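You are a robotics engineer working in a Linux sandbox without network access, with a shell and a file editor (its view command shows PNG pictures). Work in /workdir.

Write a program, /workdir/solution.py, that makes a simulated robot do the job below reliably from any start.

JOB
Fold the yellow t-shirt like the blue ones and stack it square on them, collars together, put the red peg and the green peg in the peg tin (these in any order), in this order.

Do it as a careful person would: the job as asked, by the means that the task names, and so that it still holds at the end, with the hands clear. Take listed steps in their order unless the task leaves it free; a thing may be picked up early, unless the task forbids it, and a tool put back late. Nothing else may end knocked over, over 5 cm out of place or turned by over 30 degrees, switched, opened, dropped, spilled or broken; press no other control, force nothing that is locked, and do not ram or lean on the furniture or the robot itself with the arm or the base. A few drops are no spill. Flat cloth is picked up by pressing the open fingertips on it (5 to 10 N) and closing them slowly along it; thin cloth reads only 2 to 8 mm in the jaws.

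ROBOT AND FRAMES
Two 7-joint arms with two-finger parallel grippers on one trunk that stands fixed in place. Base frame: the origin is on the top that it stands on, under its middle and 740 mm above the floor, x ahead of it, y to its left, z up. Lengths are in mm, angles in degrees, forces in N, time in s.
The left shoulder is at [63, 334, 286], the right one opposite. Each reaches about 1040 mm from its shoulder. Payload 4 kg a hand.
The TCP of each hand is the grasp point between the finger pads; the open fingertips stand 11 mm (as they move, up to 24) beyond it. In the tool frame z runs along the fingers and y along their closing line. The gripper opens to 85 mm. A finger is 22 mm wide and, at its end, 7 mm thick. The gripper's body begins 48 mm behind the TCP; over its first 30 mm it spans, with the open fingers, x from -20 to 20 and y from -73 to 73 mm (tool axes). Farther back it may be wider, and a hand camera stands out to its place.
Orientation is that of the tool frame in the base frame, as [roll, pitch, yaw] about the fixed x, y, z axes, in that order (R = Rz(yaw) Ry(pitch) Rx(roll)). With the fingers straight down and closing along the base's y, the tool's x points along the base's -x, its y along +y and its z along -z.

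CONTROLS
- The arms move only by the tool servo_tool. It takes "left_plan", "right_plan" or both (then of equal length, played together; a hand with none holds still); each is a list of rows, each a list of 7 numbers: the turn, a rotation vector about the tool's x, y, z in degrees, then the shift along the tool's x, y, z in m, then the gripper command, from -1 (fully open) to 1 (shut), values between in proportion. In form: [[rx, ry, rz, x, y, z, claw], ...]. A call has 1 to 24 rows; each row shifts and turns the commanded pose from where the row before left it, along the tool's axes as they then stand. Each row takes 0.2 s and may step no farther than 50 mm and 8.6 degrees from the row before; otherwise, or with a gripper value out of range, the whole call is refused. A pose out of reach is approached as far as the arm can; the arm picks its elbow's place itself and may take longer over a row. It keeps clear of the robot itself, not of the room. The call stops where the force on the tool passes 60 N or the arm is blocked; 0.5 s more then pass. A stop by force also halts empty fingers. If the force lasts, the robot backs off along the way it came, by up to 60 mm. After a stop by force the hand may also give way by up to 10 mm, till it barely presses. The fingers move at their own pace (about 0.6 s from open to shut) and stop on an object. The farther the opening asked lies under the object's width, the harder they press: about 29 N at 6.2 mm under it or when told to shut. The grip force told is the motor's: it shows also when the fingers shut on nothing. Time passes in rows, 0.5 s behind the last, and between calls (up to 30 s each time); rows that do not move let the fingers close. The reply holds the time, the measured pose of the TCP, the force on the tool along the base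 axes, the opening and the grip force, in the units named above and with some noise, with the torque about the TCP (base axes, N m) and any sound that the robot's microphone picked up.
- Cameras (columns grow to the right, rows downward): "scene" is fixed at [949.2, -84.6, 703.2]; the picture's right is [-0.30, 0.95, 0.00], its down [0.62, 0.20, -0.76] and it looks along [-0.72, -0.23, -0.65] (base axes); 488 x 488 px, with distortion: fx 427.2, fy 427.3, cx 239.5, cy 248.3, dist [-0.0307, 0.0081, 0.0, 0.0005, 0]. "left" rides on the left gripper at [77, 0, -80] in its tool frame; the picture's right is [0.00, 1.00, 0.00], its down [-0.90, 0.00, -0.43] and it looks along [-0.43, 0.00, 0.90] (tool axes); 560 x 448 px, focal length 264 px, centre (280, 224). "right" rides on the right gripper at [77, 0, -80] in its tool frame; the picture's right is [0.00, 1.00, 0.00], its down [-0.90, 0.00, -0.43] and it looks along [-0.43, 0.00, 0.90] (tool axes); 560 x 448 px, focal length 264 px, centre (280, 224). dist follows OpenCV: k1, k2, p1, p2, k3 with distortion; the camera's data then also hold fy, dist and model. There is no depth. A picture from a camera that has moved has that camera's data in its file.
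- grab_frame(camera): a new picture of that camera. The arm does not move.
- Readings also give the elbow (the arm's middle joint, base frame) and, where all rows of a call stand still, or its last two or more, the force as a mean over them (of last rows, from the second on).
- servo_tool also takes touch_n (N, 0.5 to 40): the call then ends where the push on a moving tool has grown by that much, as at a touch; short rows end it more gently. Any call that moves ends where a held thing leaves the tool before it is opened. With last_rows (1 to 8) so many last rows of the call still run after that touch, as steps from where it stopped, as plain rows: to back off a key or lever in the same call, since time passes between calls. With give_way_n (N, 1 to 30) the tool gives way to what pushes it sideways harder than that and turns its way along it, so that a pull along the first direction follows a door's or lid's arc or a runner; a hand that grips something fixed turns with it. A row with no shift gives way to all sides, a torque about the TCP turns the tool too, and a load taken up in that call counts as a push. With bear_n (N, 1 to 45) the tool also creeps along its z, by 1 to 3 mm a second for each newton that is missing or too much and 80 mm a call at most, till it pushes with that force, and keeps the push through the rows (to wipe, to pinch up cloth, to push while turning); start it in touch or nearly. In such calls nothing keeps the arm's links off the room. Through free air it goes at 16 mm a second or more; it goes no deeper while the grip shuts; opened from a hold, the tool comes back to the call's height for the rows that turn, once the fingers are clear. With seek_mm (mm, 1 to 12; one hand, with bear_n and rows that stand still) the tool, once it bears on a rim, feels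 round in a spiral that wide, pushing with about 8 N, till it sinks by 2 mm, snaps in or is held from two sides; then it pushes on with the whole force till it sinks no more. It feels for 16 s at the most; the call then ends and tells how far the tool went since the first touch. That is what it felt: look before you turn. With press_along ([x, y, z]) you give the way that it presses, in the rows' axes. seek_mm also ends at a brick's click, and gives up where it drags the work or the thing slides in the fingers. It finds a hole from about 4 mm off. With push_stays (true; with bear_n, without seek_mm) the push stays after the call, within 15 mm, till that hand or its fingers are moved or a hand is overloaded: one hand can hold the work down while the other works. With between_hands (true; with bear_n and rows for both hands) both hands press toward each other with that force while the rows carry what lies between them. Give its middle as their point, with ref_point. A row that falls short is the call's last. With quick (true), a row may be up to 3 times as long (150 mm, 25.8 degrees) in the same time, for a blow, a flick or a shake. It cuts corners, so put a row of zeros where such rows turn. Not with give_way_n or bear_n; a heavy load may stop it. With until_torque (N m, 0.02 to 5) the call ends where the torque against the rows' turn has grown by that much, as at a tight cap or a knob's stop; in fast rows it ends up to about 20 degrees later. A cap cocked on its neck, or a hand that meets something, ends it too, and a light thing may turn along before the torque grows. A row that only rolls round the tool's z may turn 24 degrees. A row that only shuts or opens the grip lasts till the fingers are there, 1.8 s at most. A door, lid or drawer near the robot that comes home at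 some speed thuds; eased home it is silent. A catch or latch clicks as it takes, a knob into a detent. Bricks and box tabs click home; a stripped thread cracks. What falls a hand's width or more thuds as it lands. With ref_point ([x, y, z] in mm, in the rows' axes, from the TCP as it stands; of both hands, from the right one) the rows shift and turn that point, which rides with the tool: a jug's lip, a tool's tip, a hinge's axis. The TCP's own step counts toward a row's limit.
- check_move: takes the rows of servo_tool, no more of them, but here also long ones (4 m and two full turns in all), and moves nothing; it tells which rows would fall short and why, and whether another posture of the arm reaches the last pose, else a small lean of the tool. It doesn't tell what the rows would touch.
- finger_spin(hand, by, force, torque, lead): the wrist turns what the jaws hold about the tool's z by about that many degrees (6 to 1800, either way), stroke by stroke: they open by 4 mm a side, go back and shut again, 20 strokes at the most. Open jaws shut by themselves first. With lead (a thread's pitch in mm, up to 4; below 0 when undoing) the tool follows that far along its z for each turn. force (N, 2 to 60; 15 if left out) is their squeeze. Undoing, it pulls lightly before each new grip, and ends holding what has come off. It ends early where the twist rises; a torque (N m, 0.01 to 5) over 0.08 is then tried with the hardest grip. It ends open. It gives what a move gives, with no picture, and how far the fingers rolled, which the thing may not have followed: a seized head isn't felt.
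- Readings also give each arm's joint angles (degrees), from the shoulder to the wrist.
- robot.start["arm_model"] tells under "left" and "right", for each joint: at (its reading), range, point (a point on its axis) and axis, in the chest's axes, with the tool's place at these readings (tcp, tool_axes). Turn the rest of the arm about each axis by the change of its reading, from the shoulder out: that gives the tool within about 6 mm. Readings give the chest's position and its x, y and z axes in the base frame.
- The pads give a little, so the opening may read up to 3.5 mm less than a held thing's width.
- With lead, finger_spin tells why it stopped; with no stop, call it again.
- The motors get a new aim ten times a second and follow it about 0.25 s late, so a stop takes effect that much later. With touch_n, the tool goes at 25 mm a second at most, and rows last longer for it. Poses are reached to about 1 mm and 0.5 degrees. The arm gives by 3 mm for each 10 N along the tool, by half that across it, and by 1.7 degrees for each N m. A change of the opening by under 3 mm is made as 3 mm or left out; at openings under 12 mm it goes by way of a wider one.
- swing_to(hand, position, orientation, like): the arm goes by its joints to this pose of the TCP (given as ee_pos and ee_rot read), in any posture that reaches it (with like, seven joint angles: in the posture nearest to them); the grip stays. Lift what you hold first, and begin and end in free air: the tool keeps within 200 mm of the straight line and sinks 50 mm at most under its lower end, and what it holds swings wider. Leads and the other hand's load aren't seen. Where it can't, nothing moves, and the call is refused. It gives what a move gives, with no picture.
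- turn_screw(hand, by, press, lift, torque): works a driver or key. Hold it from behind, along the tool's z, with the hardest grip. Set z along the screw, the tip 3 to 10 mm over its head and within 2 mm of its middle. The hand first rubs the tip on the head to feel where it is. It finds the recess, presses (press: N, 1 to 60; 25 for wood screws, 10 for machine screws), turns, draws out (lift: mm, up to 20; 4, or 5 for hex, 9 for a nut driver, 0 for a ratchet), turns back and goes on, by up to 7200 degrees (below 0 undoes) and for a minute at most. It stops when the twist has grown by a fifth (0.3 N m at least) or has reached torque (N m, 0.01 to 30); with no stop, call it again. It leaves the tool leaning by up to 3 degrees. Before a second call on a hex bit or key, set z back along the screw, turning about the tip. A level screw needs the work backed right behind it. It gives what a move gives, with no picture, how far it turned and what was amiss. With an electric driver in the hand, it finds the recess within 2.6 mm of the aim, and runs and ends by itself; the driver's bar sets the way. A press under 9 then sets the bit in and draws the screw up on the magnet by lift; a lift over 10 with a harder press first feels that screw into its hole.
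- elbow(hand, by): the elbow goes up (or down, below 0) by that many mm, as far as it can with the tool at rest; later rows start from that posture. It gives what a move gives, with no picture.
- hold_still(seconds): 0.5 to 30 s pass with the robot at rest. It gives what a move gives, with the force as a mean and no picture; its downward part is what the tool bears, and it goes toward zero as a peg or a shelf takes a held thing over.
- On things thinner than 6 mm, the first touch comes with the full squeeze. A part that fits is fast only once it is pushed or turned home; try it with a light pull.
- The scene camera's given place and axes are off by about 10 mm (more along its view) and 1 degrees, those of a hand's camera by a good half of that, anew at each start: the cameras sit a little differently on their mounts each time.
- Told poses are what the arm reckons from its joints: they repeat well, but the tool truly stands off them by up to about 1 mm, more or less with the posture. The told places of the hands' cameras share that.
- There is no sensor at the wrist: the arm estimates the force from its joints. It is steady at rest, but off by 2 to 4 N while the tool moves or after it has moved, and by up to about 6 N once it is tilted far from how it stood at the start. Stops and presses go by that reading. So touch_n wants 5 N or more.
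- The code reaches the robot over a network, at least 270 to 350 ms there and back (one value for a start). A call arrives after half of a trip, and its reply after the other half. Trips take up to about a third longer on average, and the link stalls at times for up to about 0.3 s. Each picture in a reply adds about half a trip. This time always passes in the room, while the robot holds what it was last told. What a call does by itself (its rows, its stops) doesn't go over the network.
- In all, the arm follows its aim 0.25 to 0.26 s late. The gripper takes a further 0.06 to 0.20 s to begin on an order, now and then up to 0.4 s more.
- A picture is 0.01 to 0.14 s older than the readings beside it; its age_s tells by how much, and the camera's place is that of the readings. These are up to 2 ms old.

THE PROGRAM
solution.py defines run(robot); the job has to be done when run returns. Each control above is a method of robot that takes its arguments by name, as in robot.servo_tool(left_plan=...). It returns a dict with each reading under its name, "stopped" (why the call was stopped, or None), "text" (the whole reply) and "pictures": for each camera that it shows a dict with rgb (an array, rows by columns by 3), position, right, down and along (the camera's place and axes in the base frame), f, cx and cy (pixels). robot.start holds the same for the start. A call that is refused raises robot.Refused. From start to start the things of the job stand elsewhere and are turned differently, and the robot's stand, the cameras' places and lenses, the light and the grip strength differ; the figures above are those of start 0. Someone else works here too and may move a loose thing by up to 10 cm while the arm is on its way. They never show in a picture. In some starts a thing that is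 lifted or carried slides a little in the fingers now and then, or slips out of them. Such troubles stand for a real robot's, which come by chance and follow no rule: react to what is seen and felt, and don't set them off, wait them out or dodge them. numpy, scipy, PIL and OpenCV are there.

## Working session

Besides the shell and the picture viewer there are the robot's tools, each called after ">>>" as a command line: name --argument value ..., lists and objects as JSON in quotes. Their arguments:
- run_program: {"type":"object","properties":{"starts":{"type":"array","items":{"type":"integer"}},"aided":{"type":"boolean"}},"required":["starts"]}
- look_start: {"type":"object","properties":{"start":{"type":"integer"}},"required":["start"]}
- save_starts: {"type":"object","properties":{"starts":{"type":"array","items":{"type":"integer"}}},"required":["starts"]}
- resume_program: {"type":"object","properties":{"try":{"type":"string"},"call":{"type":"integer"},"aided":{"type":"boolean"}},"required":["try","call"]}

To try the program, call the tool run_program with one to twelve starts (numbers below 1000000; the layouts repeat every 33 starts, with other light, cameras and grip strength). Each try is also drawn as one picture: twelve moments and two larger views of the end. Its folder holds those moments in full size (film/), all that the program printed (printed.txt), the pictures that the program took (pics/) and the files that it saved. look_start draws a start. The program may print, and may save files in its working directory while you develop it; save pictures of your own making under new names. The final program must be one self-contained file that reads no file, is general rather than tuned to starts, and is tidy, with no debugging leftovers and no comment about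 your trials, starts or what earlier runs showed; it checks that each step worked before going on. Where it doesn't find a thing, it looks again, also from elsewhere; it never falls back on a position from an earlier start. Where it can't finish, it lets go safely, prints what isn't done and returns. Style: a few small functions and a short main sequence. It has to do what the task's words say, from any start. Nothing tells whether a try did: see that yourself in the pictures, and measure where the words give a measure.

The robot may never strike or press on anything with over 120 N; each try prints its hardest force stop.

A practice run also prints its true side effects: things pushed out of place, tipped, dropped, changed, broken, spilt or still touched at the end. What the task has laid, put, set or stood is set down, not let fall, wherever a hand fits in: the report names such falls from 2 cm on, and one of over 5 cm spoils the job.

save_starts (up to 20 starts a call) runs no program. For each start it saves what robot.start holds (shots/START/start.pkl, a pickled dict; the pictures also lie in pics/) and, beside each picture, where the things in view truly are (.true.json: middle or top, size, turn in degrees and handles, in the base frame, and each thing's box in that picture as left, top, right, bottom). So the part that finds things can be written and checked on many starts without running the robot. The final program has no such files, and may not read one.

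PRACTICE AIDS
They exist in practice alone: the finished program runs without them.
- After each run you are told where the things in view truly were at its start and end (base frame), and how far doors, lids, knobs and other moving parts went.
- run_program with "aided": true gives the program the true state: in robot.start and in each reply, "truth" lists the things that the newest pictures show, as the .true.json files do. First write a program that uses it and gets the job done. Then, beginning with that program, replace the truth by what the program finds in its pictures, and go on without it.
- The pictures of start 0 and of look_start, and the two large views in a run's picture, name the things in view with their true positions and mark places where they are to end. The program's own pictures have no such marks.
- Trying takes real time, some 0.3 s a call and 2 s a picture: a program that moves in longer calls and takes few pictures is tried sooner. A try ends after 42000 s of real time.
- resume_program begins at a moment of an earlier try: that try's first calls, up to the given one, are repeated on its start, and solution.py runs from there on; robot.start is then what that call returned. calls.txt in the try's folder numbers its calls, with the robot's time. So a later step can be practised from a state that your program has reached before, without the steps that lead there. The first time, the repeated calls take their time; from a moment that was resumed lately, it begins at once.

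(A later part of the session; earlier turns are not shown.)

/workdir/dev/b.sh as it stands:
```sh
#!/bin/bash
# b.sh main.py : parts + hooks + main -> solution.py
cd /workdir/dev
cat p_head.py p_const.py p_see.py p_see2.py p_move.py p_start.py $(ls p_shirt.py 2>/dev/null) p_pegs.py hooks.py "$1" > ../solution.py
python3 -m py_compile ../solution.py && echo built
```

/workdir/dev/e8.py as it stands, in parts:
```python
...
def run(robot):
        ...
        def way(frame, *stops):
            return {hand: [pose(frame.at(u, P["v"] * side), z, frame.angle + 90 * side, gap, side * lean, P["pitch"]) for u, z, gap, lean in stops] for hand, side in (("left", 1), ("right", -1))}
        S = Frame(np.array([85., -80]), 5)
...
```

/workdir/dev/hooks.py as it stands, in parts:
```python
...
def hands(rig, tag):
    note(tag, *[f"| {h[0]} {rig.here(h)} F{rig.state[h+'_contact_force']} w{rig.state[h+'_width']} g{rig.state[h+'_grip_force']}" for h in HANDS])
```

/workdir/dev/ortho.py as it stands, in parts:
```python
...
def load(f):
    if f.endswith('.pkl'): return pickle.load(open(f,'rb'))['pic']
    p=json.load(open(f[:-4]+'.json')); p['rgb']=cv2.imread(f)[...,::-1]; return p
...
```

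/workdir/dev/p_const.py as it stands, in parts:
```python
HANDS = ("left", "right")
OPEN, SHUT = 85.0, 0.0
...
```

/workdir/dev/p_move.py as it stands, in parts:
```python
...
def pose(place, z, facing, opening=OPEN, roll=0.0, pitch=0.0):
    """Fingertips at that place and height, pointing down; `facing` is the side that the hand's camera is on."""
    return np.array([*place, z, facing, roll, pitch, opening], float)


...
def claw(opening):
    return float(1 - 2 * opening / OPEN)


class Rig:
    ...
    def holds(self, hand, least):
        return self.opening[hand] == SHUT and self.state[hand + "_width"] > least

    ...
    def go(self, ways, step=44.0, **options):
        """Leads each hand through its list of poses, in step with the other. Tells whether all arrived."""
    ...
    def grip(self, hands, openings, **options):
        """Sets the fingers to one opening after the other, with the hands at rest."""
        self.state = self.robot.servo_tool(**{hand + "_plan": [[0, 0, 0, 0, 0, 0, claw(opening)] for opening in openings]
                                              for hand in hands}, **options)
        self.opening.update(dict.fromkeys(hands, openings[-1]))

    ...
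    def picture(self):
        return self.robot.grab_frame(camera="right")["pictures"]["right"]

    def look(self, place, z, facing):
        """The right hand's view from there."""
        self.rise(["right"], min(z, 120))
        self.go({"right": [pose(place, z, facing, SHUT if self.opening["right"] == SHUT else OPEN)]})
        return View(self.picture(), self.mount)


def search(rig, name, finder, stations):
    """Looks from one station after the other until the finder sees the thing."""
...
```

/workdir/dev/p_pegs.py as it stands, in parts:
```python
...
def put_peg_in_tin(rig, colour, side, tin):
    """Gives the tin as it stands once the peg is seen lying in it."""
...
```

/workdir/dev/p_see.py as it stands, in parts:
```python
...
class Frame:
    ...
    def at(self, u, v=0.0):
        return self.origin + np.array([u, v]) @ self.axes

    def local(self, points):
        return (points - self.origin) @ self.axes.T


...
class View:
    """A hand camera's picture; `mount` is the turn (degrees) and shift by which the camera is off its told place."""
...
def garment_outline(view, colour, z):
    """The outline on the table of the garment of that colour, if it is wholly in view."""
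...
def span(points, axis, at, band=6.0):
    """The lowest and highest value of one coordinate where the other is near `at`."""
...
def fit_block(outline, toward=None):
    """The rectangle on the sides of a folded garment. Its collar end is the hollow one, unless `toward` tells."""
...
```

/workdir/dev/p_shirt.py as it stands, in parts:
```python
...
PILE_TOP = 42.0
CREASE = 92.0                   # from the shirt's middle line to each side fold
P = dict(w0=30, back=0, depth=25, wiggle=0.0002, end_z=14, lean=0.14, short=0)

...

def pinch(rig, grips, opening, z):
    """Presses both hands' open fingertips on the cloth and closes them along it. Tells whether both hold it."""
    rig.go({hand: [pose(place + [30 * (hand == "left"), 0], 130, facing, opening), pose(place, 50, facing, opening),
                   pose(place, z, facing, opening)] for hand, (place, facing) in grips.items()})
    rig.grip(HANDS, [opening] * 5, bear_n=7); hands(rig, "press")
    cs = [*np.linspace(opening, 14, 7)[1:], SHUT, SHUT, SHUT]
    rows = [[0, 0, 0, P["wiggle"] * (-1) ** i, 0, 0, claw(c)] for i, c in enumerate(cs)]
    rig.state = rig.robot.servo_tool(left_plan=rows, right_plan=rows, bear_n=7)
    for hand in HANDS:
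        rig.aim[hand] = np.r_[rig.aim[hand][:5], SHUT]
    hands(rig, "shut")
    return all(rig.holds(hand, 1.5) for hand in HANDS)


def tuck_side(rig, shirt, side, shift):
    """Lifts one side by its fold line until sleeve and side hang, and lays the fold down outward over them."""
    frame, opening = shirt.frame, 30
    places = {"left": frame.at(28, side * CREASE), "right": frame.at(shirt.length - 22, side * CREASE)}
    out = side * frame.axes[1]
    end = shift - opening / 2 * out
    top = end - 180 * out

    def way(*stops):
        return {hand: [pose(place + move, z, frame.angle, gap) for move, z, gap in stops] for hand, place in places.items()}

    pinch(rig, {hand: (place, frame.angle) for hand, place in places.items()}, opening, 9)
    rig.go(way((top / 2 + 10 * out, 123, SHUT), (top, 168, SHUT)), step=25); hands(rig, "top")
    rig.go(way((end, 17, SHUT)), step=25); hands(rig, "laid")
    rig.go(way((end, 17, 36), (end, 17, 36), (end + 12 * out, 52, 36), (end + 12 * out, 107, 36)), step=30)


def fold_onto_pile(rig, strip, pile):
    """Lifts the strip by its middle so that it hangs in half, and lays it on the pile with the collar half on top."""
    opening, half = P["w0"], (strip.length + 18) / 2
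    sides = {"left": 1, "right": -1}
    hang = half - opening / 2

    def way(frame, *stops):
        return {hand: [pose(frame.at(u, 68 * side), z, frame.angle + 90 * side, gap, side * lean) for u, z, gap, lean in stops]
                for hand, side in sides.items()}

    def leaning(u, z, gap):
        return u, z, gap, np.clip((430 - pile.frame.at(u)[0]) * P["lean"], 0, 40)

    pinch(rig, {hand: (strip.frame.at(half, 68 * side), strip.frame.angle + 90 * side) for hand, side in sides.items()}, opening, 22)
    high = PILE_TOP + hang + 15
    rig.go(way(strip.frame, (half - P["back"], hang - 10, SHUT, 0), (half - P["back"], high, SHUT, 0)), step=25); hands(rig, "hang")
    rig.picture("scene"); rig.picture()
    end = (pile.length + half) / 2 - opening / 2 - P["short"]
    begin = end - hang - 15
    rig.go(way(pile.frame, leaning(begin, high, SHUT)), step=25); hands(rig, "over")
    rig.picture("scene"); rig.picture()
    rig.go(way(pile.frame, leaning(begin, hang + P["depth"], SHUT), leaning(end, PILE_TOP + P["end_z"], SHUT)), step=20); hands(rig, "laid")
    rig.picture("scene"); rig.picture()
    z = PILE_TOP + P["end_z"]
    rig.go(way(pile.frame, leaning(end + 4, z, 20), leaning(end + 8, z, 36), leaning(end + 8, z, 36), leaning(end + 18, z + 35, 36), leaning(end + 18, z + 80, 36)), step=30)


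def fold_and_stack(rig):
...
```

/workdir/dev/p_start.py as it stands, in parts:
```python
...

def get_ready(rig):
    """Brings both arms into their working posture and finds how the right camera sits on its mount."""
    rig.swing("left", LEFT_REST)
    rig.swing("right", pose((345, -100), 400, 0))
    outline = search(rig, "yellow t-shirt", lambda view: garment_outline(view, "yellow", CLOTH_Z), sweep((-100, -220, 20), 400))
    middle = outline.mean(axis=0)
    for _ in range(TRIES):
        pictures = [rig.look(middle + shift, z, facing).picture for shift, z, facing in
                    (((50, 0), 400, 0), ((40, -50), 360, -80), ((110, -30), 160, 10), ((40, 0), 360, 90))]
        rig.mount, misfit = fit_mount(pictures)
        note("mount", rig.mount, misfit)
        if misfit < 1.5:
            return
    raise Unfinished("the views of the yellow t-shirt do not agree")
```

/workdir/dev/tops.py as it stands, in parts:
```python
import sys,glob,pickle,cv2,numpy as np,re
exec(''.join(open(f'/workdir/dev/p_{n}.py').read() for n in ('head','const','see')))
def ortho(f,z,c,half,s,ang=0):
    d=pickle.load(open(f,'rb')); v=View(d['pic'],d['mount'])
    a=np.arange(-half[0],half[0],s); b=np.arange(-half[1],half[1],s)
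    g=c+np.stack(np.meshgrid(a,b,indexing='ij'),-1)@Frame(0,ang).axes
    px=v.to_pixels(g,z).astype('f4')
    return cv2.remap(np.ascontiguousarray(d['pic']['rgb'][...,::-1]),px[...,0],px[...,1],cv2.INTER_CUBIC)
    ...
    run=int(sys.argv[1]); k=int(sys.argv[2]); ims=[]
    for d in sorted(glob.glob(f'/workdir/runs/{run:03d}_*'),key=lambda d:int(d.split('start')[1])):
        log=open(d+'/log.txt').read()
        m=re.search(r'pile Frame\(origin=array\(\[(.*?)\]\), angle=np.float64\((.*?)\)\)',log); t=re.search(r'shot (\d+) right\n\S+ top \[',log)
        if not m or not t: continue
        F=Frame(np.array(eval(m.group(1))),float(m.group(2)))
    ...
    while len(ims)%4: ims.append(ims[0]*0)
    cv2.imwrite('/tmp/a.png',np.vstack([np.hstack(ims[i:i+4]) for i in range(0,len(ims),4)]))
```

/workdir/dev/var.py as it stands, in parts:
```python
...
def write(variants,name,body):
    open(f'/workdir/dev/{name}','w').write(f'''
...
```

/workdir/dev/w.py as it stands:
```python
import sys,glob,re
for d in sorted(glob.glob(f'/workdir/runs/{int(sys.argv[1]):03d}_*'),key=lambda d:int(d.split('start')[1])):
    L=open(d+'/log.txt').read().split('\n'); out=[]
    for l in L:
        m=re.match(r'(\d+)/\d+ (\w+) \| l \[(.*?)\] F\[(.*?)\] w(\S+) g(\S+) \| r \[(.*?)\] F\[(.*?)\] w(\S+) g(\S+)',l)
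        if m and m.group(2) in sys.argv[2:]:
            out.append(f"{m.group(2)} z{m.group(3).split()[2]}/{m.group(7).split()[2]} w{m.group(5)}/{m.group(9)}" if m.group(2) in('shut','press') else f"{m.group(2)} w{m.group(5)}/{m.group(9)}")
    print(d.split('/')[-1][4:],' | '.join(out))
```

```bash
cd /workdir; cat > dev/strips.py <<'EOF'
import sys; sys.path.insert(0,'/workdir/dev')
from tops import *
run=int(sys.argv[1]); ims=[]
for d in sorted(glob.glob(f'/workdir/runs/{run:03d}_*'),key=lambda d:int(d.split('start')[1])):
    log=open(d+'/log.txt').read()
    t=re.search(r'shot (\d+) right\n\S+ strip ',log)
    if not t: continue
    f=d+'/shot_%02d_right.pkl'%int(t.group(1)); s=pickle.load(open(f,'rb'))
    o=garment_outline(View(s['pic'],s['mount']),'yellow',6); b=fit_block(o,5); L=b.frame.local(o)
    tips=[L[(L[:,1]*k>25)&(L[:,1]*k<72)] for k in (-1,1)]; tips=[t[t[:,0].argmin()] for t in tips]
    print(d.split('/')[-1],'tips',np.round(tips).tolist(),'widths',[np.round(span(L,1,u)).tolist() for u in (45,140,232,330,425)])
    ims.append(ortho(f,6,b.frame.at(222),(240,125),1.0,b.frame.angle))
while len(ims)%6: ims.append(ims[0]*0)
cv2.imwrite('/tmp/a.png',np.vstack([np.hstack(ims[i:i+6]) for i in range(0,len(ims),6)]))
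EOF
python3 dev/strips.py 9
```

```text
009_start0 tips [[0.0, -58.0], [0.0, 48.0]] widths [[-97.0, 96.0], [-96.0, 95.0], [-97.0, 97.0], [-95.0, 95.0], [-93.0, 95.0]]
009_start1 tips [[1.0, -51.0], [-0.0, 54.0]] widths [[-94.0, 93.0], [-91.0, 92.0], [-95.0, 95.0], [-96.0, 96.0], [-96.0, 96.0]]
009_start2 tips [[1.0, -51.0], [-0.0, 54.0]] widths [[-92.0, 91.0], [-90.0, 92.0], [-95.0, 93.0], [-96.0, 95.0], [-96.0, 97.0]]
009_start3 tips [[1.0, -51.0], [-0.0, 53.0]] widths [[-92.0, 89.0], [-88.0, 90.0], [-93.0, 92.0], [-95.0, 94.0], [-95.0, 97.0]]
009_start4 tips [[-0.0, -54.0], [3.0, 53.0]] widths [[-88.0, 89.0], [-87.0, 87.0], [-88.0, 87.0], [-89.0, 92.0], [-92.0, 91.0]]
009_start5 tips [[1.0, -51.0], [0.0, 56.0]] widths [[-92.0, 92.0], [-91.0, 91.0], [-94.0, 94.0], [-95.0, 95.0], [-96.0, 96.0]]
009_start6 tips [[0.0, -56.0], [1.0, 51.0]] widths [[-93.0, 92.0], [-91.0, 91.0], [-94.0, 96.0], [-96.0, 95.0], [-94.0, 95.0]]
009_start7 tips [[-0.0, -51.0], [0.0, 54.0]] widths [[-91.0, 91.0], [-88.0, 90.0], [-92.0, 92.0], [-94.0, 91.0], [-94.0, 97.0]]
009_start8 tips [[0.0, -54.0], [-0.0, 53.0]] widths [[-92.0, 91.0], [-90.0, 91.0], [-94.0, 94.0], [-96.0, 95.0], [-96.0, 97.0]]
009_start9 tips [[0.0, -51.0], [2.0, 58.0]] widths [[-91.0, 91.0], [-87.0, 89.0], [-90.0, 89.0], [-92.0, 92.0], [-92.0, 93.0]]
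009_start13 tips [[-0.0, -51.0], [3.0, 57.0]] widths [[-91.0, 93.0], [-90.0, 90.0], [-95.0, 92.0], [-94.0, 94.0], [-95.0, 97.0]]
009_start15 tips [[-0.0, -47.0], [1.0, 60.0]] widths [[-88.0, 90.0], [-89.0, 87.0], [-92.0, 90.0], [-92.0, 91.0], [-93.0, 96.0]]
```

View /tmp/a.png

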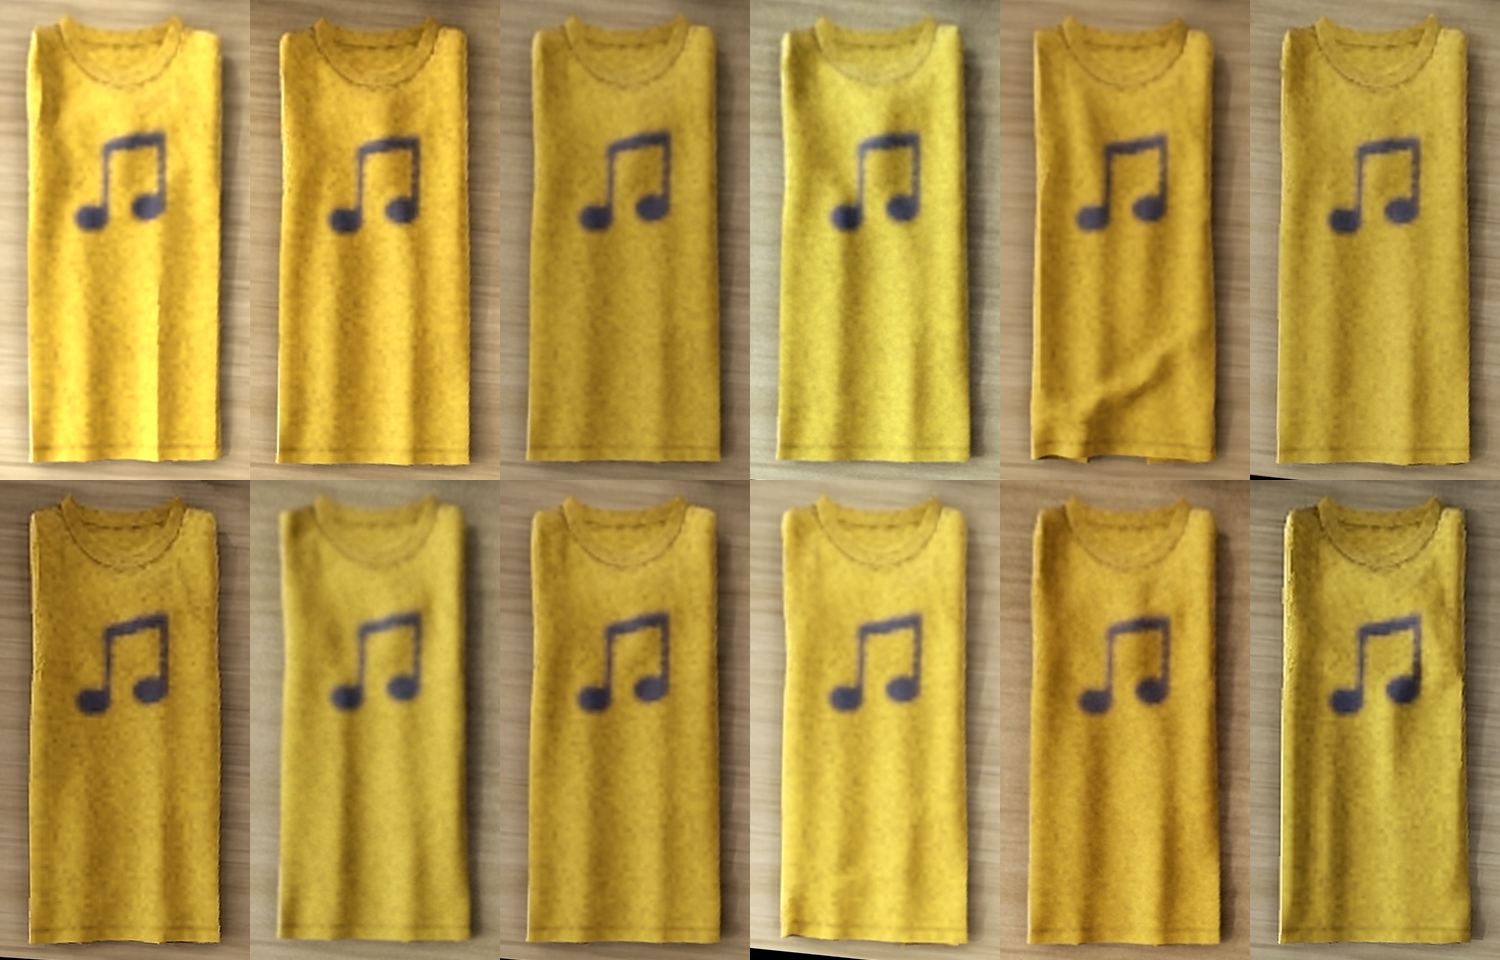

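```bash
cd /workdir; python3 - <<'EOF'
s=open('dev/p_shirt.py').read()
s=s.replace('P = dict(w0=30, back=0, depth=25, wiggle=0.0002, end_z=14, lean=0.14, short=0)','P = dict(w0=55, back=60, depth=38, wiggle=0.0002, end_z=14, lean=0.15, short=-5, v=45, pitch=5, c=(86, 84), f=7)')
a=s.index('def pinch'); b=s.index('def tuck_side')
s=s[:a]+'''def pinch(rig, grips, force=7):
    """Presses both hands' open fingertips on the cloth and closes them along it. Tells whether both hold it."""
    opening = grips["left"][6]
    rig.go({hand: [grip + [20, 0, 120, 0, 0, 0, 0], grip + [0, 0, 40, 0, 0, 0, 0], grip] for hand, grip in grips.items()})
    rig.grip(HANDS, [opening] * 6, bear_n=force); hands(rig, "press")
    cs = [*np.linspace(opening, 14, 7)[1:], SHUT, SHUT, SHUT]
    rows = [[0, 0, 0, P["wiggle"] * (-1) ** i, 0, 0, claw(c)] for i, c in enumerate(cs)]
    rig.state = rig.robot.servo_tool(left_plan=rows, right_plan=rows, bear_n=force)
    rig.opening.update(dict.fromkeys(HANDS, SHUT))
    hands(rig, "shut")
    return all(rig.holds(hand, 1.5) for hand in HANDS)


'''+s[b:]
s=s.replace('frame.at(28, side * CREASE), "right": frame.at(shirt.length - 22, side * CREASE)','frame.at(28, side * P["c"][0]), "right": frame.at(shirt.length - 22, side * P["c"][1])')
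s=s.replace('top = end - 180 * out','extra = 92 - P["c"][0]\n    top = end - (180 + extra) * out')
s=s.replace('(top, 168, SHUT)','(top, 168 + extra, SHUT)')
s=s.replace('pinch(rig, {hand: (place, frame.angle) for hand, place in places.items()}, opening, 9)','pinch(rig, {hand: pose(place, 9, frame.angle, opening) for hand, place in places.items()})')
s=s.replace('frame.at(u, 68 * side), z, frame.angle + 90 * side, gap, side * lean)','frame.at(u, P["v"] * side), z, frame.angle + 90 * side, gap, side * lean, P["pitch"])')
s=s.replace('pinch(rig, {hand: (strip.frame.at(half, 68 * side), strip.frame.angle + 90 * side) for hand, side in sides.items()}, opening, 22)','pinch(rig, {hand: stops[0] for hand, stops in way(strip.frame, (half, 12, opening, 0)).items()}, P["f"])')
s=s.replace('0, 40)\n','0, 45)\n')
s=s.replace('''    rig.picture("scene"); rig.picture()
    z = PILE_TOP''','''    z = PILE_TOP''')
s=s.replace('''    rig.picture("scene")
    rig.look(pile.frame.at(pile.length / 2, -60), 170, -60)
    rig.look(pile.frame.at(pile.length / 2 + 40, -40), 170, 0)
''','''    rig.look(pile.frame.at(pile.length / 2, -160), 120, -85)
    rig.go({"right": [pose(pile.frame.at(pile.length / 2, -170), 70, -88, OPEN, 0, 35)]}); rig.picture()
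    rig.go({"right": [pose(pile.frame.at(pile.length / 2, -170), 200, -88)]})
''')
open('dev/p_shirt.py','w').write(s)
EOF
cat > /tmp/v.py <<'EOF'
import sys; sys.path.insert(0,'/workdir/dev'); from var import *
S=[0,1,2,3,4,5,6,7,8,9,10,11]
T=[(55,0,(92,92),55,7),(55,0,(86,84),48,9.5),(55,0,(82,80),55,9.5),(45,5,(92,92),48,9.5),(45,5,(86,84),55,7),(45,5,(86,84),48,9.5),(45,5,(82,80),55,9.5),(36,9,(86,84),55,7),(36,9,(86,84),48,9.5),(36,9,(82,80),55,7),(28,13,(82,80),55,9.5),(68,0,(82,80),55,9.5)]
V={s:dict(zip(('v','pitch','c','w0','f'),t)) for s,t in zip(S,T)}
write(V,'e9.py','''        get_ready(rig)
        fold_and_stack(rig)
        tin = None
        for colour, side in (("red", -1), ("green", 1)):
            tin = put_peg_in_tin(rig, colour, side, tin)''')
EOF
python3 /tmp/v.py; dev/b.sh e9.py; sed -n 1,200p dev/p_shirt.py
```

```text
built


# ---------------------------------------------------------------- the shirt

PILE_TOP = 42.0
CREASE = 92.0                   # from the shirt's middle line to each side fold
P = dict(w0=55, back=60, depth=38, wiggle=0.0002, end_z=14, lean=0.15, short=-5, v=45, pitch=5, c=(86, 84), f=7)


def see_garment(rig, colour, z, near):
    """The outline of the garment of that colour, with the left arm out of the way."""
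    stations = around(near + [50, 0], 400) if near[1] < 100 else around(near - [0, 20], 290, 90)
    stations += sweep((-100, 100, -300), 420)
    rig.rise(HANDS, 100)
    rig.go({"left": [LEFT_REST]})
    return search(rig, colour + " t-shirt", lambda view: garment_outline(view, colour, z), stations)


def pinch(rig, grips, force=7):
    """Presses both hands' open fingertips on the cloth and closes them along it. Tells whether both hold it."""
    opening = grips["left"][6]
    rig.go({hand: [grip + [20, 0, 120, 0, 0, 0, 0], grip + [0, 0, 40, 0, 0, 0, 0], grip] for hand, grip in grips.items()})
    rig.grip(HANDS, [opening] * 6, bear_n=force); hands(rig, "press")
    cs = [*np.linspace(opening, 14, 7)[1:], SHUT, SHUT, SHUT]
    rows = [[0, 0, 0, P["wiggle"] * (-1) ** i, 0, 0, claw(c)] for i, c in enumerate(cs)]
    rig.state = rig.robot.servo_tool(left_plan=rows, right_plan=rows, bear_n=force)
    rig.opening.update(dict.fromkeys(HANDS, SHUT))
    hands(rig, "shut")
    return all(rig.holds(hand, 1.5) for hand in HANDS)


def tuck_side(rig, shirt, side, shift):
    """Lifts one side by its fold line until sleeve and side hang, and lays the fold down outward over them."""
    frame, opening = shirt.frame, 30
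    places = {"left": frame.at(28, side * P["c"][0]), "right": frame.at(shirt.length - 22, side * P["c"][1])}
    out = side * frame.axes[1]
    end = shift - opening / 2 * out
    extra = 92 - P["c"][0]
    top = end - (180 + extra) * out

    def way(*stops):
        return {hand: [pose(place + move, z, frame.angle, gap) for move, z, gap in stops] for hand, place in places.items()}

    pinch(rig, {hand: pose(place, 9, frame.angle, opening) for hand, place in places.items()})
    rig.go(way((top / 2 + 10 * out, 123, SHUT), (top, 168 + extra, SHUT)), step=25); hands(rig, "top")
    rig.go(way((end, 17, SHUT)), step=25); hands(rig, "laid")
    rig.go(way((end, 17, 36), (end, 17, 36), (end + 12 * out, 52, 36), (end + 12 * out, 107, 36)), step=30)


def fold_onto_pile(rig, strip, pile):
    """Lifts the strip by its middle so that it hangs in half, and lays it on the pile with the collar half on top."""
    opening, half = P["w0"], (strip.length + 18) / 2
    sides = {"left": 1, "right": -1}
    hang = half - opening / 2

    def way(frame, *stops):
        return {hand: [pose(frame.at(u, P["v"] * side), z, frame.angle + 90 * side, gap, side * lean, P["pitch"]) for u, z, gap, lean in stops]
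                for hand, side in sides.items()}

    def leaning(u, z, gap):
        return u, z, gap, np.clip((430 - pile.frame.at(u)[0]) * P["lean"], 0, 45)

    pinch(rig, {hand: stops[0] for hand, stops in way(strip.frame, (half, 12, opening, 0)).items()}, P["f"])
    high = PILE_TOP + hang + 15
    rig.go(way(strip.frame, (half - P["back"], hang - 10, SHUT, 0), (half - P["back"], high, SHUT, 0)), step=25); hands(rig, "hang")
    rig.picture("scene"); rig.picture()
    end = (pile.length + half) / 2 - opening / 2 - P["short"]
    begin = end - hang - 15
    rig.go(way(pile.frame, leaning(begin, high, SHUT)), step=25); hands(rig, "over")
    rig.picture("scene"); rig.picture()
    rig.go(way(pile.frame, leaning(begin, hang + P["depth"], SHUT), leaning(end, PILE_TOP + P["end_z"], SHUT)), step=20); hands(rig, "laid")
    z = PILE_TOP + P["end_z"]
    rig.go(way(pile.frame, leaning(end + 4, z, 20), leaning(end + 8, z, 36), leaning(end + 8, z, 36), leaning(end + 18, z + 35, 36), leaning(end + 18, z + 80, 36)), step=30)


def fold_and_stack(rig):
    shirt = flat_shirt(see_garment(rig, "yellow", CLOTH_Z, np.array([295.0, -100])))
    note("shirt", shirt.frame, shirt.length)
    shift = np.array([15, 70]) @ shirt.frame.axes
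    tuck_side(rig, shirt, 1, shift)
    outline = see_garment(rig, "yellow", CLOTH_Z, shirt.frame.at(200) + shift)
    shirt, misfit = follow_shirt(shirt, outline, shirt.shape[:, 1] < 50, shift)
    note("shirt", shirt.frame, misfit, [span(shirt.frame.local(outline), 1, u)[1].round() for u in (40, 140, 240, 340, 410)])
    tuck_side(rig, shirt, -1, -5 * shirt.frame.axes[1])
    pile = fit_block(see_garment(rig, "blue", PILE_TOP - 10, np.array([340.0, 240])))
    note("pile", pile.frame, pile.length, pile.width)
    strip = fit_block(see_garment(rig, "yellow", 6, shirt.frame.at(200)), shirt.frame.angle)
    note("strip", strip.frame, strip.length, strip.width)
    fold_onto_pile(rig, strip, pile)
    outline = see_garment(rig, "yellow", PILE_TOP + 12, pile.frame.at(pile.length / 2))
    top = fit_block(outline, pile.frame.angle)
    note("top", pile.frame.local(top.frame.origin), top.frame.angle - pile.frame.angle, top.length, top.width, pile.frame.local(outline).min(0), pile.frame.local(outline).max(0))
    rig.look(pile.frame.at(pile.length / 2, -160), 120, -85)
    rig.go({"right": [pose(pile.frame.at(pile.length / 2, -170), 70, -88, OPEN, 0, 35)]}); rig.picture()
    rig.go({"right": [pose(pile.frame.at(pile.length / 2, -170), 200, -88)]})
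```

>>> run_program --starts '[0,1,2,3,4,5,6,7,8,9,10,11]'

```text
start 0: the program ran to its end; ended at 236 s after 109 calls; force stops 0; side effects: none; picture: runs/011_start0/film.png
truly, at the start (base frame, mm): yellow t-shirt middle [289.0, -125.0, 2.0], its own corners (two of the hem, then the upper outer ends) [[532.0, -275.0, 2.0], [508.0, 57.0, 2.0], [157.0, 118.0, 3.0], [192.0, -385.0, 3.0]], the middle of its top edge [86.0, -140.0, 2.0], 100% lying open; red peg middle [462.0, -472.0, 8.0], turned 28.0 degrees; peg tin top [330.0, -475.0, 4.0], turned 90.0 degrees; green peg middle [480.0, -378.0, 8.0], turned -173.0 degrees; peg tin middle [330.0, -475.0, 20.0], turned 90.0 degrees
truly, at the end (base frame, mm): yellow t-shirt middle [386.0, 233.0, 53.0], its own corners (two of the hem, then the upper outer ends) [[293.0, 187.0, 56.0], [276.0, 273.0, 49.0], [345.0, 199.0, 55.0], [337.0, 268.0, 55.0]], the middle of its top edge [273.0, 237.0, 45.0], 29% lying open; red peg middle [330.0, -486.0, 12.0], turned 1.0 degrees; peg tin top [330.0, -475.0, 4.0], turned 90.0 degrees; green peg middle [342.0, -468.0, 12.0], turned 180.0 degrees; peg tin middle [330.0, -475.0, 20.0], turned 90.0 degrees; folded blue t-shirt middle [370.0, 232.0, 31.0], turned 92.0 degrees; folded blue t-shirt middle [372.0, 228.0, 10.0], turned 89.0 degrees

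start 1: the program ran to its end; ended at 242 s after 106 calls; force stops 0; side effects: none; picture: runs/011_start1/film.png
truly, at the start (base frame, mm): yellow t-shirt middle [289.0, -125.0, 2.0], its own corners (two of the hem, then the upper outer ends) [[532.0, -275.0, 2.0], [508.0, 57.0, 2.0], [157.0, 118.0, 3.0], [192.0, -385.0, 3.0]], the middle of its top edge [86.0, -140.0, 2.0], 100% lying open; red peg middle [390.0, -378.0, 8.0], turned 159.0 degrees; peg tin top [330.0, -475.0, 4.0], turned 90.0 degrees; green peg middle [480.0, -509.0, 8.0], turned -26.0 degrees; peg tin middle [330.0, -475.0, 20.0], turned 90.0 degrees; folded blue t-shirt middle [359.0, 251.0, 31.0], turned 102.0 degrees
truly, at the end (base frame, mm): yellow t-shirt middle [369.0, 253.0, 54.0], its own corners (two of the hem, then the upper outer ends) [[285.0, 178.0, 43.0], [279.0, 246.0, 46.0], [336.0, 224.0, 56.0], [286.0, 262.0, 56.0]], the middle of its top edge [261.0, 246.0, 43.0], 29% lying open; red peg middle [327.0, -488.0, 12.0], turned -180.0 degrees; peg tin top [330.0, -476.0, 4.0], turned 90.0 degrees; green peg middle [341.0, -470.0, 12.0], turned 0.0 degrees; peg tin middle [330.0, -476.0, 20.0], turned 90.0 degrees; folded blue t-shirt middle [359.0, 251.0, 31.0], turned 102.0 degrees; folded blue t-shirt middle [359.0, 242.0, 10.0], turned 99.0 degrees

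start 2: the program ran to its end; ended at 245 s after 109 calls; force stops 0; side effects: none; picture: runs/011_start2/film.png
truly, at the start (base frame, mm): yellow t-shirt middle [289.0, -125.0, 2.0], its own corners (two of the hem, then the upper outer ends) [[532.0, -275.0, 2.0], [508.0, 57.0, 2.0], [157.0, 118.0, 3.0], [192.0, -385.0, 3.0]], the middle of its top edge [86.0, -140.0, 2.0], 100% lying open; red peg middle [440.0, -334.0, 8.0], turned -148.0 degrees; peg tin top [330.0, -475.0, 4.0], turned 90.0 degrees; green peg middle [459.0, -401.0, 8.0], turned -164.0 degrees; peg tin middle [330.0, -475.0, 20.0], turned 90.0 degrees; folded blue t-shirt middle [320.0, 260.0, 31.0], turned 87.0 degrees; folded blue t-shirt middle [322.0, 260.0, 10.0], turned 85.0 degrees
truly, at the end (base frame, mm): yellow t-shirt middle [334.0, 255.0, 54.0], its own corners (two of the hem, then the upper outer ends) [[232.0, 222.0, 47.0], [233.0, 286.0, 46.0], [283.0, 234.0, 47.0], [278.0, 305.0, 61.0]], the middle of its top edge [226.0, 259.0, 43.0], 27% lying open; red peg middle [329.0, -484.0, 12.0], turned -180.0 degrees; peg tin top [330.0, -475.0, 4.0], turned 90.0 degrees; green peg middle [341.0, -458.0, 12.0], turned -169.0 degrees; peg tin middle [330.0, -475.0, 20.0], turned 90.0 degrees; folded blue t-shirt middle [320.0, 260.0, 31.0], turned 87.0 degrees; folded blue t-shirt middle [322.0, 260.0, 10.0], turned 85.0 degrees

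start 3: the program ran to its end; ended at 251 s after 109 calls; force stops 0; side effects: none; picture: runs/011_start3/film.png
truly, at the start (base frame, mm): yellow t-shirt middle [289.0, -125.0, 2.0], its own corners (two of the hem, then the upper outer ends) [[532.0, -275.0, 2.0], [508.0, 57.0, 2.0], [157.0, 118.0, 3.0], [192.0, -385.0, 3.0]], the middle of its top edge [86.0, -140.0, 2.0], 100% lying open; red peg middle [486.0, -494.0, 8.0], turned 56.0 degrees; peg tin top [330.0, -475.0, 4.0], turned 90.0 degrees; green peg middle [434.0, -349.0, 8.0], turned -172.0 degrees; peg tin middle [330.0, -475.0, 20.0], turned 90.0 degrees; folded blue t-shirt middle [346.0, 256.0, 31.0], turned 86.0 degrees; folded blue t-shirt middle [347.0, 257.0, 10.0], turned 83.0 degrees
truly, at the end (base frame, mm): yellow t-shirt middle [360.0, 257.0, 54.0], its own corners (two of the hem, then the upper outer ends) [[255.0, 218.0, 47.0], [257.0, 300.0, 53.0], [314.0, 263.0, 49.0], [321.0, 299.0, 62.0]], the middle of its top edge [253.0, 275.0, 44.0], 28% lying open; red peg middle [329.0, -482.0, 12.0], turned 1.0 degrees; peg tin top [330.0, -475.0, 4.0], turned 90.0 degrees; green peg middle [342.0, -462.0, 12.0], turned -169.0 degrees; peg tin middle [330.0, -475.0, 20.0], turned 90.0 degrees; folded blue t-shirt middle [346.0, 256.0, 31.0], turned 86.0 degrees; folded blue t-shirt middle [347.0, 257.0, 10.0], turned 83.0 degrees

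start 4: the program ran to its end; ended at 260 s after 107 calls; force stops 0; side effects: none; picture: runs/011_start4/film.png
truly, at the start (base frame, mm): yellow t-shirt middle [289.0, -125.0, 2.0], its own corners (two of the hem, then the upper outer ends) [[532.0, -275.0, 2.0], [508.0, 57.0, 2.0], [157.0, 118.0, 3.0], [192.0, -385.0, 3.0]], the middle of its top edge [86.0, -140.0, 2.0], 100% lying open; red peg middle [434.0, -402.0, 8.0], turned 89.0 degrees; peg tin top [330.0, -475.0, 4.0], turned 90.0 degrees; green peg middle [528.0, -463.0, 8.0], turned 56.0 degrees; peg tin middle [330.0, -475.0, 20.0], turned 90.0 degrees; folded blue t-shirt middle [381.0, 244.0, 31.0], turned 75.0 degrees; folded blue t-shirt middle [382.0, 241.0, 10.0], turned 72.0 degrees
truly, at the end (base frame, mm): yellow t-shirt middle [393.0, 240.0, 55.0], its own corners (two of the hem, then the upper outer ends) [[284.0, 228.0, 46.0], [309.0, 283.0, 46.0], [352.0, 250.0, 53.0], [368.0, 306.0, 58.0]], the middle of its top edge [287.0, 263.0, 43.0], 26% lying open; red peg middle [328.0, -483.0, 12.0], turned 0.0 degrees; peg tin top [330.0, -475.0, 4.0], turned 90.0 degrees; green peg middle [339.0, -463.0, 12.0], turned 2.0 degrees; peg tin middle [330.0, -475.0, 20.0], turned 90.0 degrees; dark tray middle [345.0, 500.0, 13.0], turned 90.0 degrees; folded blue t-shirt middle [381.0, 244.0, 31.0], turned 75.0 degrees; folded blue t-shirt middle [382.0, 241.0, 10.0], turned 72.0 degrees

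start 5: the program ran to its end; ended at 253 s after 109 calls; force stops 0; side effects: none; picture: runs/011_start5/film.png
truly, at the start (base frame, mm): yellow t-shirt middle [301.0, -146.0, 2.0], its own corners (two of the hem, then the upper outer ends) [[547.0, -290.0, 2.0], [516.0, 42.0, 2.0], [163.0, 95.0, 3.0], [211.0, -408.0, 3.0]], the middle of its top edge [99.0, -165.0, 2.0], 100% lying open; red peg middle [457.0, -383.0, 8.0], turned 108.0 degrees; peg tin top [330.0, -475.0, 4.0], turned 90.0 degrees; green peg middle [514.0, -483.0, 8.0], turned -97.0 degrees; peg tin middle [330.0, -475.0, 20.0], turned 90.0 degrees; folded blue t-shirt middle [262.0, 252.0, 31.0], turned 87.0 degrees; folded blue t-shirt middle [264.0, 251.0, 10.0], turned 85.0 degrees
truly, at the end (base frame, mm): yellow t-shirt middle [276.0, 250.0, 55.0], its own corners (two of the hem, then the upper outer ends) [[171.0, 226.0, 54.0], [173.0, 273.0, 53.0], [226.0, 237.0, 48.0], [242.0, 317.0, 60.0]], the middle of its top edge [165.0, 258.0, 52.0], 26% lying open; red peg middle [329.0, -482.0, 12.0], turned -179.0 degrees; peg tin top [330.0, -475.0, 4.0], turned 90.0 degrees; green peg middle [338.0, -456.0, 12.0], turned 174.0 degrees; peg tin middle [330.0, -475.0, 20.0], turned 90.0 degrees; dark tray middle [345.0, 500.0, 13.0], turned 90.0 degrees; folded blue t-shirt middle [263.0, 252.0, 31.0], turned 87.0 degrees; folded blue t-shirt middle [264.0, 251.0, 10.0], turned 85.0 degrees

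start 6: the program ran to its end; ended at 248 s after 109 calls; force stops 0; side effects: none; picture: runs/011_start6/film.png
truly, at the start (base frame, mm): yellow t-shirt middle [289.0, -125.0, 2.0], its own corners (two of the hem, then the upper outer ends) [[532.0, -275.0, 2.0], [508.0, 57.0, 2.0], [157.0, 118.0, 3.0], [192.0, -385.0, 3.0]], the middle of its top edge [86.0, -140.0, 2.0], 100% lying open; red peg middle [501.0, -507.0, 8.0], turned -72.0 degrees; peg tin top [330.0, -475.0, 4.0], turned 90.0 degrees; green peg middle [472.0, -377.0, 8.0], turned -146.0 degrees; peg tin middle [330.0, -475.0, 20.0], turned 90.0 degrees; folded blue t-shirt middle [349.0, 222.0, 31.0], turned 89.0 degrees; folded blue t-shirt middle [351.0, 221.0, 10.0], turned 86.0 degrees
truly, at the end (base frame, mm): yellow t-shirt middle [362.0, 220.0, 54.0], its own corners (two of the hem, then the upper outer ends) [[266.0, 187.0, 48.0], [265.0, 240.0, 51.0], [314.0, 211.0, 49.0], [301.0, 277.0, 61.0]], the middle of its top edge [252.0, 230.0, 44.0], 27% lying open; red peg middle [329.0, -484.0, 12.0], turned 0.0 degrees; peg tin top [330.0, -475.0, 4.0], turned 90.0 degrees; green peg middle [340.0, -470.0, 12.0], turned -179.0 degrees; peg tin middle [330.0, -475.0, 20.0], turned 90.0 degrees; dark tray middle [345.0, 500.0, 13.0], turned 90.0 degrees; folded blue t-shirt middle [349.0, 222.0, 31.0], turned 89.0 degrees; folded blue t-shirt middle [351.0, 221.0, 10.0], turned 86.0 degrees

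start 7: the program ran to its end; ended at 269 s after 123 calls; force stops 0; side effects: none; picture: runs/011_start7/film.png
truly, at the start (base frame, mm): yellow t-shirt middle [289.0, -125.0, 2.0], its own corners (two of the hem, then the upper outer ends) [[532.0, -275.0, 2.0], [508.0, 57.0, 2.0], [157.0, 118.0, 3.0], [192.0, -385.0, 3.0]], the middle of its top edge [86.0, -140.0, 2.0], 100% lying open; red peg middle [505.0, -482.0, 8.0], turned 39.0 degrees; peg tin top [330.0, -475.0, 4.0], turned 90.0 degrees; green peg middle [483.0, -336.0, 8.0], turned -166.0 degrees; peg tin middle [330.0, -475.0, 20.0], turned 90.0 degrees; folded blue t-shirt middle [367.0, 256.0, 31.0], turned 78.0 degrees; folded blue t-shirt middle [369.0, 256.0, 10.0], turned 76.0 degrees
truly, at the end (base frame, mm): yellow t-shirt middle [381.0, 254.0, 55.0], its own corners (two of the hem, then the upper outer ends) [[301.0, 244.0, 55.0], [294.0, 283.0, 57.0], [326.0, 251.0, 48.0], [340.0, 321.0, 58.0]], the middle of its top edge [272.0, 282.0, 43.0], 26% lying open; red peg middle [329.0, -483.0, 12.0], turned 0.0 degrees; peg tin top [330.0, -475.0, 4.0], turned 90.0 degrees; green peg middle [344.0, -468.0, 12.0], turned 177.0 degrees; peg tin middle [330.0, -475.0, 20.0], turned 90.0 degrees; dark tray middle [345.0, 500.0, 13.0], turned 90.0 degrees; folded blue t-shirt middle [367.0, 256.0, 31.0], turned 78.0 degrees; folded blue t-shirt middle [369.0, 256.0, 10.0], turned 76.0 degrees

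start 8: the program ran to its end; ended at 247 s after 109 calls; force stops 0; side effects: none; picture: runs/011_start8/film.png
truly, at the start (base frame, mm): yellow t-shirt middle [289.0, -125.0, 2.0], its own corners (two of the hem, then the upper outer ends) [[532.0, -275.0, 2.0], [508.0, 57.0, 2.0], [157.0, 118.0, 3.0], [192.0, -385.0, 3.0]], the middle of its top edge [86.0, -140.0, 2.0], 100% lying open; red peg middle [496.0, -498.0, 8.0], turned -3.0 degrees; peg tin top [330.0, -475.0, 4.0], turned 90.0 degrees; green peg middle [498.0, -331.0, 8.0], turned 18.0 degrees; folded blue t-shirt middle [369.0, 239.0, 31.0], turned 84.0 degrees; folded blue t-shirt middle [370.0, 241.0, 10.0], turned 82.0 degrees; peg tin middle [330.0, -475.0, 20.0], turned 90.0 degrees
truly, at the end (base frame, mm): yellow t-shirt middle [383.0, 240.0, 54.0], its own corners (two of the hem, then the upper outer ends) [[294.0, 226.0, 49.0], [280.0, 269.0, 47.0], [327.0, 228.0, 47.0], [353.0, 311.0, 56.0]], the middle of its top edge [276.0, 263.0, 47.0], 26% lying open; red peg middle [329.0, -483.0, 12.0], turned -1.0 degrees; peg tin top [330.0, -475.0, 4.0], turned 90.0 degrees; green peg middle [342.0, -469.0, 12.0], turned -9.0 degrees; peg tin middle [330.0, -475.0, 20.0], turned 90.0 degrees; dark tray middle [345.0, 500.0, 13.0], turned 90.0 degrees; folded blue t-shirt middle [369.0, 239.0, 31.0], turned 84.0 degrees; folded blue t-shirt middle [370.0, 241.0, 10.0], turned 82.0 degrees

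start 9: the program ran to its end; ended at 249 s after 109 calls; force stops 0; side effects: none; picture: runs/011_start9/film.png
truly, at the start (base frame, mm): yellow t-shirt middle [289.0, -125.0, 2.0], its own corners (two of the hem, then the upper outer ends) [[532.0, -275.0, 2.0], [508.0, 57.0, 2.0], [157.0, 118.0, 3.0], [192.0, -385.0, 3.0]], the middle of its top edge [86.0, -140.0, 2.0], 100% lying open; red peg middle [446.0, -514.0, 8.0], turned -62.0 degrees; peg tin top [330.0, -475.0, 4.0], turned 90.0 degrees; green peg middle [435.0, -340.0, 8.0], turned -164.0 degrees; peg tin middle [330.0, -475.0, 20.0], turned 90.0 degrees
truly, at the end (base frame, mm): yellow t-shirt middle [332.0, 265.0, 55.0], its own corners (two of the hem, then the upper outer ends) [[239.0, 232.0, 57.0], [226.0, 264.0, 51.0], [312.0, 247.0, 66.0], [292.0, 328.0, 53.0]], the middle of its top edge [220.0, 245.0, 50.0], 26% lying open; red peg middle [329.0, -483.0, 12.0], turned -1.0 degrees; peg tin top [330.0, -475.0, 4.0], turned 90.0 degrees; green peg middle [343.0, -468.0, 12.0], turned -180.0 degrees; peg tin middle [330.0, -475.0, 20.0], turned 90.0 degrees; dark tray middle [345.0, 500.0, 13.0], turned 90.0 degrees; folded blue t-shirt middle [318.0, 265.0, 31.0], turned 97.0 degrees; green cloth middle [341.0, 791.0, 24.0], its own corners [[347.0, 778.0, 3.0], [374.0, 885.0, 4.0], [377.0, 777.0, 22.0], [333.0, 666.0, 3.0]], 20% lying open; folded blue t-shirt middle [318.0, 257.0, 10.0], turned 94.0 degrees

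start 10: the program ran to its end; ended at 271 s after 124 calls; force stops 0; side effects: none; picture: runs/011_start10/film.png
truly, at the start (base frame, mm): yellow t-shirt middle [289.0, -125.0, 2.0], its own corners (two of the hem, then the upper outer ends) [[532.0, -275.0, 2.0], [508.0, 57.0, 2.0], [157.0, 118.0, 3.0], [192.0, -385.0, 3.0]], the middle of its top edge [86.0, -140.0, 2.0], 100% lying open; red peg middle [477.0, -515.0, 8.0], turned -157.0 degrees; peg tin top [330.0, -475.0, 4.0], turned 90.0 degrees; green peg middle [376.0, -323.0, 8.0], turned -174.0 degrees; peg tin middle [330.0, -475.0, 20.0], turned 90.0 degrees; folded blue t-shirt middle [371.0, 251.0, 31.0], turned 92.0 degrees; folded blue t-shirt middle [373.0, 247.0, 10.0], turned 90.0 degrees
truly, at the end (base frame, mm): yellow t-shirt middle [384.0, 252.0, 55.0], its own corners (two of the hem, then the upper outer ends) [[290.0, 222.0, 53.0], [289.0, 257.0, 51.0], [349.0, 244.0, 65.0], [325.0, 306.0, 59.0]], the middle of its top edge [276.0, 249.0, 44.0], 27% lying open; red peg middle [329.0, -484.0, 12.0], turned -179.0 degrees; peg tin top [330.0, -475.0, 4.0], turned 90.0 degrees; green peg middle [336.0, -456.0, 12.0], turned 172.0 degrees; peg tin middle [330.0, -475.0, 20.0], turned 90.0 degrees; folded blue t-shirt middle [372.0, 251.0, 31.0], turned 92.0 degrees; folded blue t-shirt middle [373.0, 247.0, 10.0], turned 90.0 degrees

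start 11: the program ran to its end; ended at 254 s after 107 calls; force stops 0; side effects: none; picture: runs/011_start11/film.png
truly, at the start (base frame, mm): yellow t-shirt middle [289.0, -125.0, 2.0], its own corners (two of the hem, then the upper outer ends) [[532.0, -275.0, 2.0], [508.0, 57.0, 2.0], [157.0, 118.0, 3.0], [192.0, -385.0, 3.0]], the middle of its top edge [86.0, -140.0, 2.0], 100% lying open; red peg middle [457.0, -505.0, 8.0], turned -72.0 degrees; peg tin top [330.0, -475.0, 4.0], turned 90.0 degrees; green peg middle [371.0, -344.0, 8.0], turned 169.0 degrees; peg tin middle [330.0, -475.0, 20.0], turned 90.0 degrees
truly, at the end (base frame, mm): yellow t-shirt middle [333.0, 256.0, 53.0], its own corners (two of the hem, then the upper outer ends) [[237.0, 193.0, 45.0], [232.0, 285.0, 46.0], [270.0, 223.0, 47.0], [275.0, 299.0, 58.0]], the middle of its top edge [226.0, 232.0, 43.0], 28% lying open; red peg middle [330.0, -485.0, 12.0], turned 0.0 degrees; peg tin top [330.0, -475.0, 4.0], turned 90.0 degrees; green peg middle [338.0, -464.0, 12.0], turned 174.0 degrees; peg tin middle [330.0, -475.0, 20.0], turned 90.0 degrees; dark tray middle [345.0, 500.0, 13.0], turned 90.0 degrees; folded blue t-shirt middle [322.0, 253.0, 31.0], turned 97.0 degrees; folded blue t-shirt middle [321.0, 246.0, 10.0], turned 94.0 degrees
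```

```bash
cd /workdir; for s in 0 1 2 3 4 5 6 7 8 9 10 11; do echo "== $s $(head -1 runs/011_start$s/log.txt | sed 's/.*w0.: \([0-9]*\).*short.: -5,/w\1/')"; grep -E "top \[|GO" runs/011_start$s/log.txt | grep -v "changed by as much" | cut -c1-200; done; python3 dev/w.py 11 shut hang over | cut -d'|' -f3-; python3 dev/tops.py 11 0
```

```text
== 0 w55 'v': 55, 'pitch': 0, 'c': (92, 92), 'f': 7}
138/3021 top [-1.4  4.3] -1.19 230.3 191.71 [ -0.2 -98.8] [229.4 105.6]
== 1 w48 'v': 55, 'pitch': 0, 'c': (86, 84), 'f': 9.5}
144/3441 top [-2.   1.4] 1.07 227.65 191.39 [  -1.3 -106.4] [227.5 111. ]
== 2 w55 'v': 55, 'pitch': 0, 'c': (82, 80), 'f': 9.5}
145/3377 top [ 0.9 -8. ] 2.58 225.32 181.97 [   2.6 -105.9] [229.4  92.4]
== 3 w48 'v': 45, 'pitch': 5, 'c': (92, 92), 'f': 9.5}
148/3317 top [-1.6  6.5] -1.76 230.46 193.04 [  0.2 -97.7] [231.5 105.7]
== 4 w55 'v': 45, 'pitch': 5, 'c': (86, 84), 'f': 7}
152/3294 top [-0.6  0.3] -0.75 227.73 177.04 [  0.1 -96.7] [229.2  95.6]
== 5 w48 'v': 45, 'pitch': 5, 'c': (86, 84), 'f': 9.5}
147/3261 top [-3.5  0.9] 0.7 232.56 167.48 [ -4.2 -88.9] [230.1  92.6]
== 6 w55 'v': 45, 'pitch': 5, 'c': (82, 80), 'f': 9.5}
143/3172 top [-2.1  0.2] 0.36 228.56 179.94 [ -1.8 -99.7] [227.8  96.4]
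== 7 w55 'v': 36, 'pitch': 9, 'c': (86, 84), 'f': 7}
145/3552 top [-1.1  7.8] -2.41 230.36 176.96 [ -0.7 -91.2] [230.4  99.7]
== 8 w48 'v': 36, 'pitch': 9, 'c': (86, 84), 'f': 9.5}
144/3240 top [-0.8 10.6] -3.2 228.47 175.05 [  0.7 -89.2] [229.6 103.4]
== 9 w55 'v': 36, 'pitch': 9, 'c': (82, 80), 'f': 7}
142/3235 top [-3.9  1.3] 0.21 229.81 170.65 [ -4.  -88.1] [228.3  90.5]
== 10 w55 'v': 28, 'pitch': 13, 'c': (82, 80), 'f': 9.5}
143/3239 GO False None ['right hand out of reach, approached as far as the arm can: row 13 (row 13: joint 4 at its end (1 is at the shoulder); short by 8.0 mm and 7.0 degrees)'] {'right': (array([431.
150/3259 GO False None ['right hand out of reach, approached as far as the arm can: row 3 (row 3: joint 4, 6 at its end (1 is at the shoulder); short by 40.0 mm and 0.0 degrees)'] {'right': (array([43
150/3261 top [ 0.5 -1.6] 1.86 221.14 175.25 [ -0.3 -95.4] [226.6  92.3]
== 11 w55 'v': 68, 'pitch': 0, 'c': (82, 80), 'f': 9.5}
155/3737 top [-2.5  3.2] -0.48 229.09 186.98 [  -2.1 -106.8] [228.  110.1]
 shut z5.6/6.1 w7.6/8.0 | hang w7.1/7.1 | over w7.1/7.1
 shut z5.6/5.5 w7.7/8.8 | hang w6.3/8.0 | over w6.3/7.7
 shut z5.2/5.4 w7.5/8.1 | hang w7.5/7.2 | over w7.2/7.2
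 shut z5.7/6. w7.9/7.9 | hang w7.9/7.7 | over w7.7/7.7
 shut z6.4/5.9 w7.9/7.9 | hang w7.7/7.7 | over w7.7/7.3
 shut z5.7/6.1 w7.8/8.4 | hang w7.8/7.8 | over w7.1/7.1
 shut z6.1/5.6 w7.2/7.2 | hang w7.2/6.8 | over w6.8/6.8
 shut z6.9/7.2 w7.5/8.2 | hang w7.1/7.5 | over w6.8/7.5
 shut z6.5/6.7 w8.0/8.3 | hang w7.7/7.1 | over w7.1/7.1
 shut z7./6.8 w8.0/7.2 | hang w7.2/7.2 | over w7.2/6.8
 shut z7.3/7.3 w7.7/8.4 | hang w7.2/7.7 | over w7.2/7.7
 shut z4.8/7.3 w7.5/7.5 | hang w6.7/7.5 | over w6.7/7.2
```

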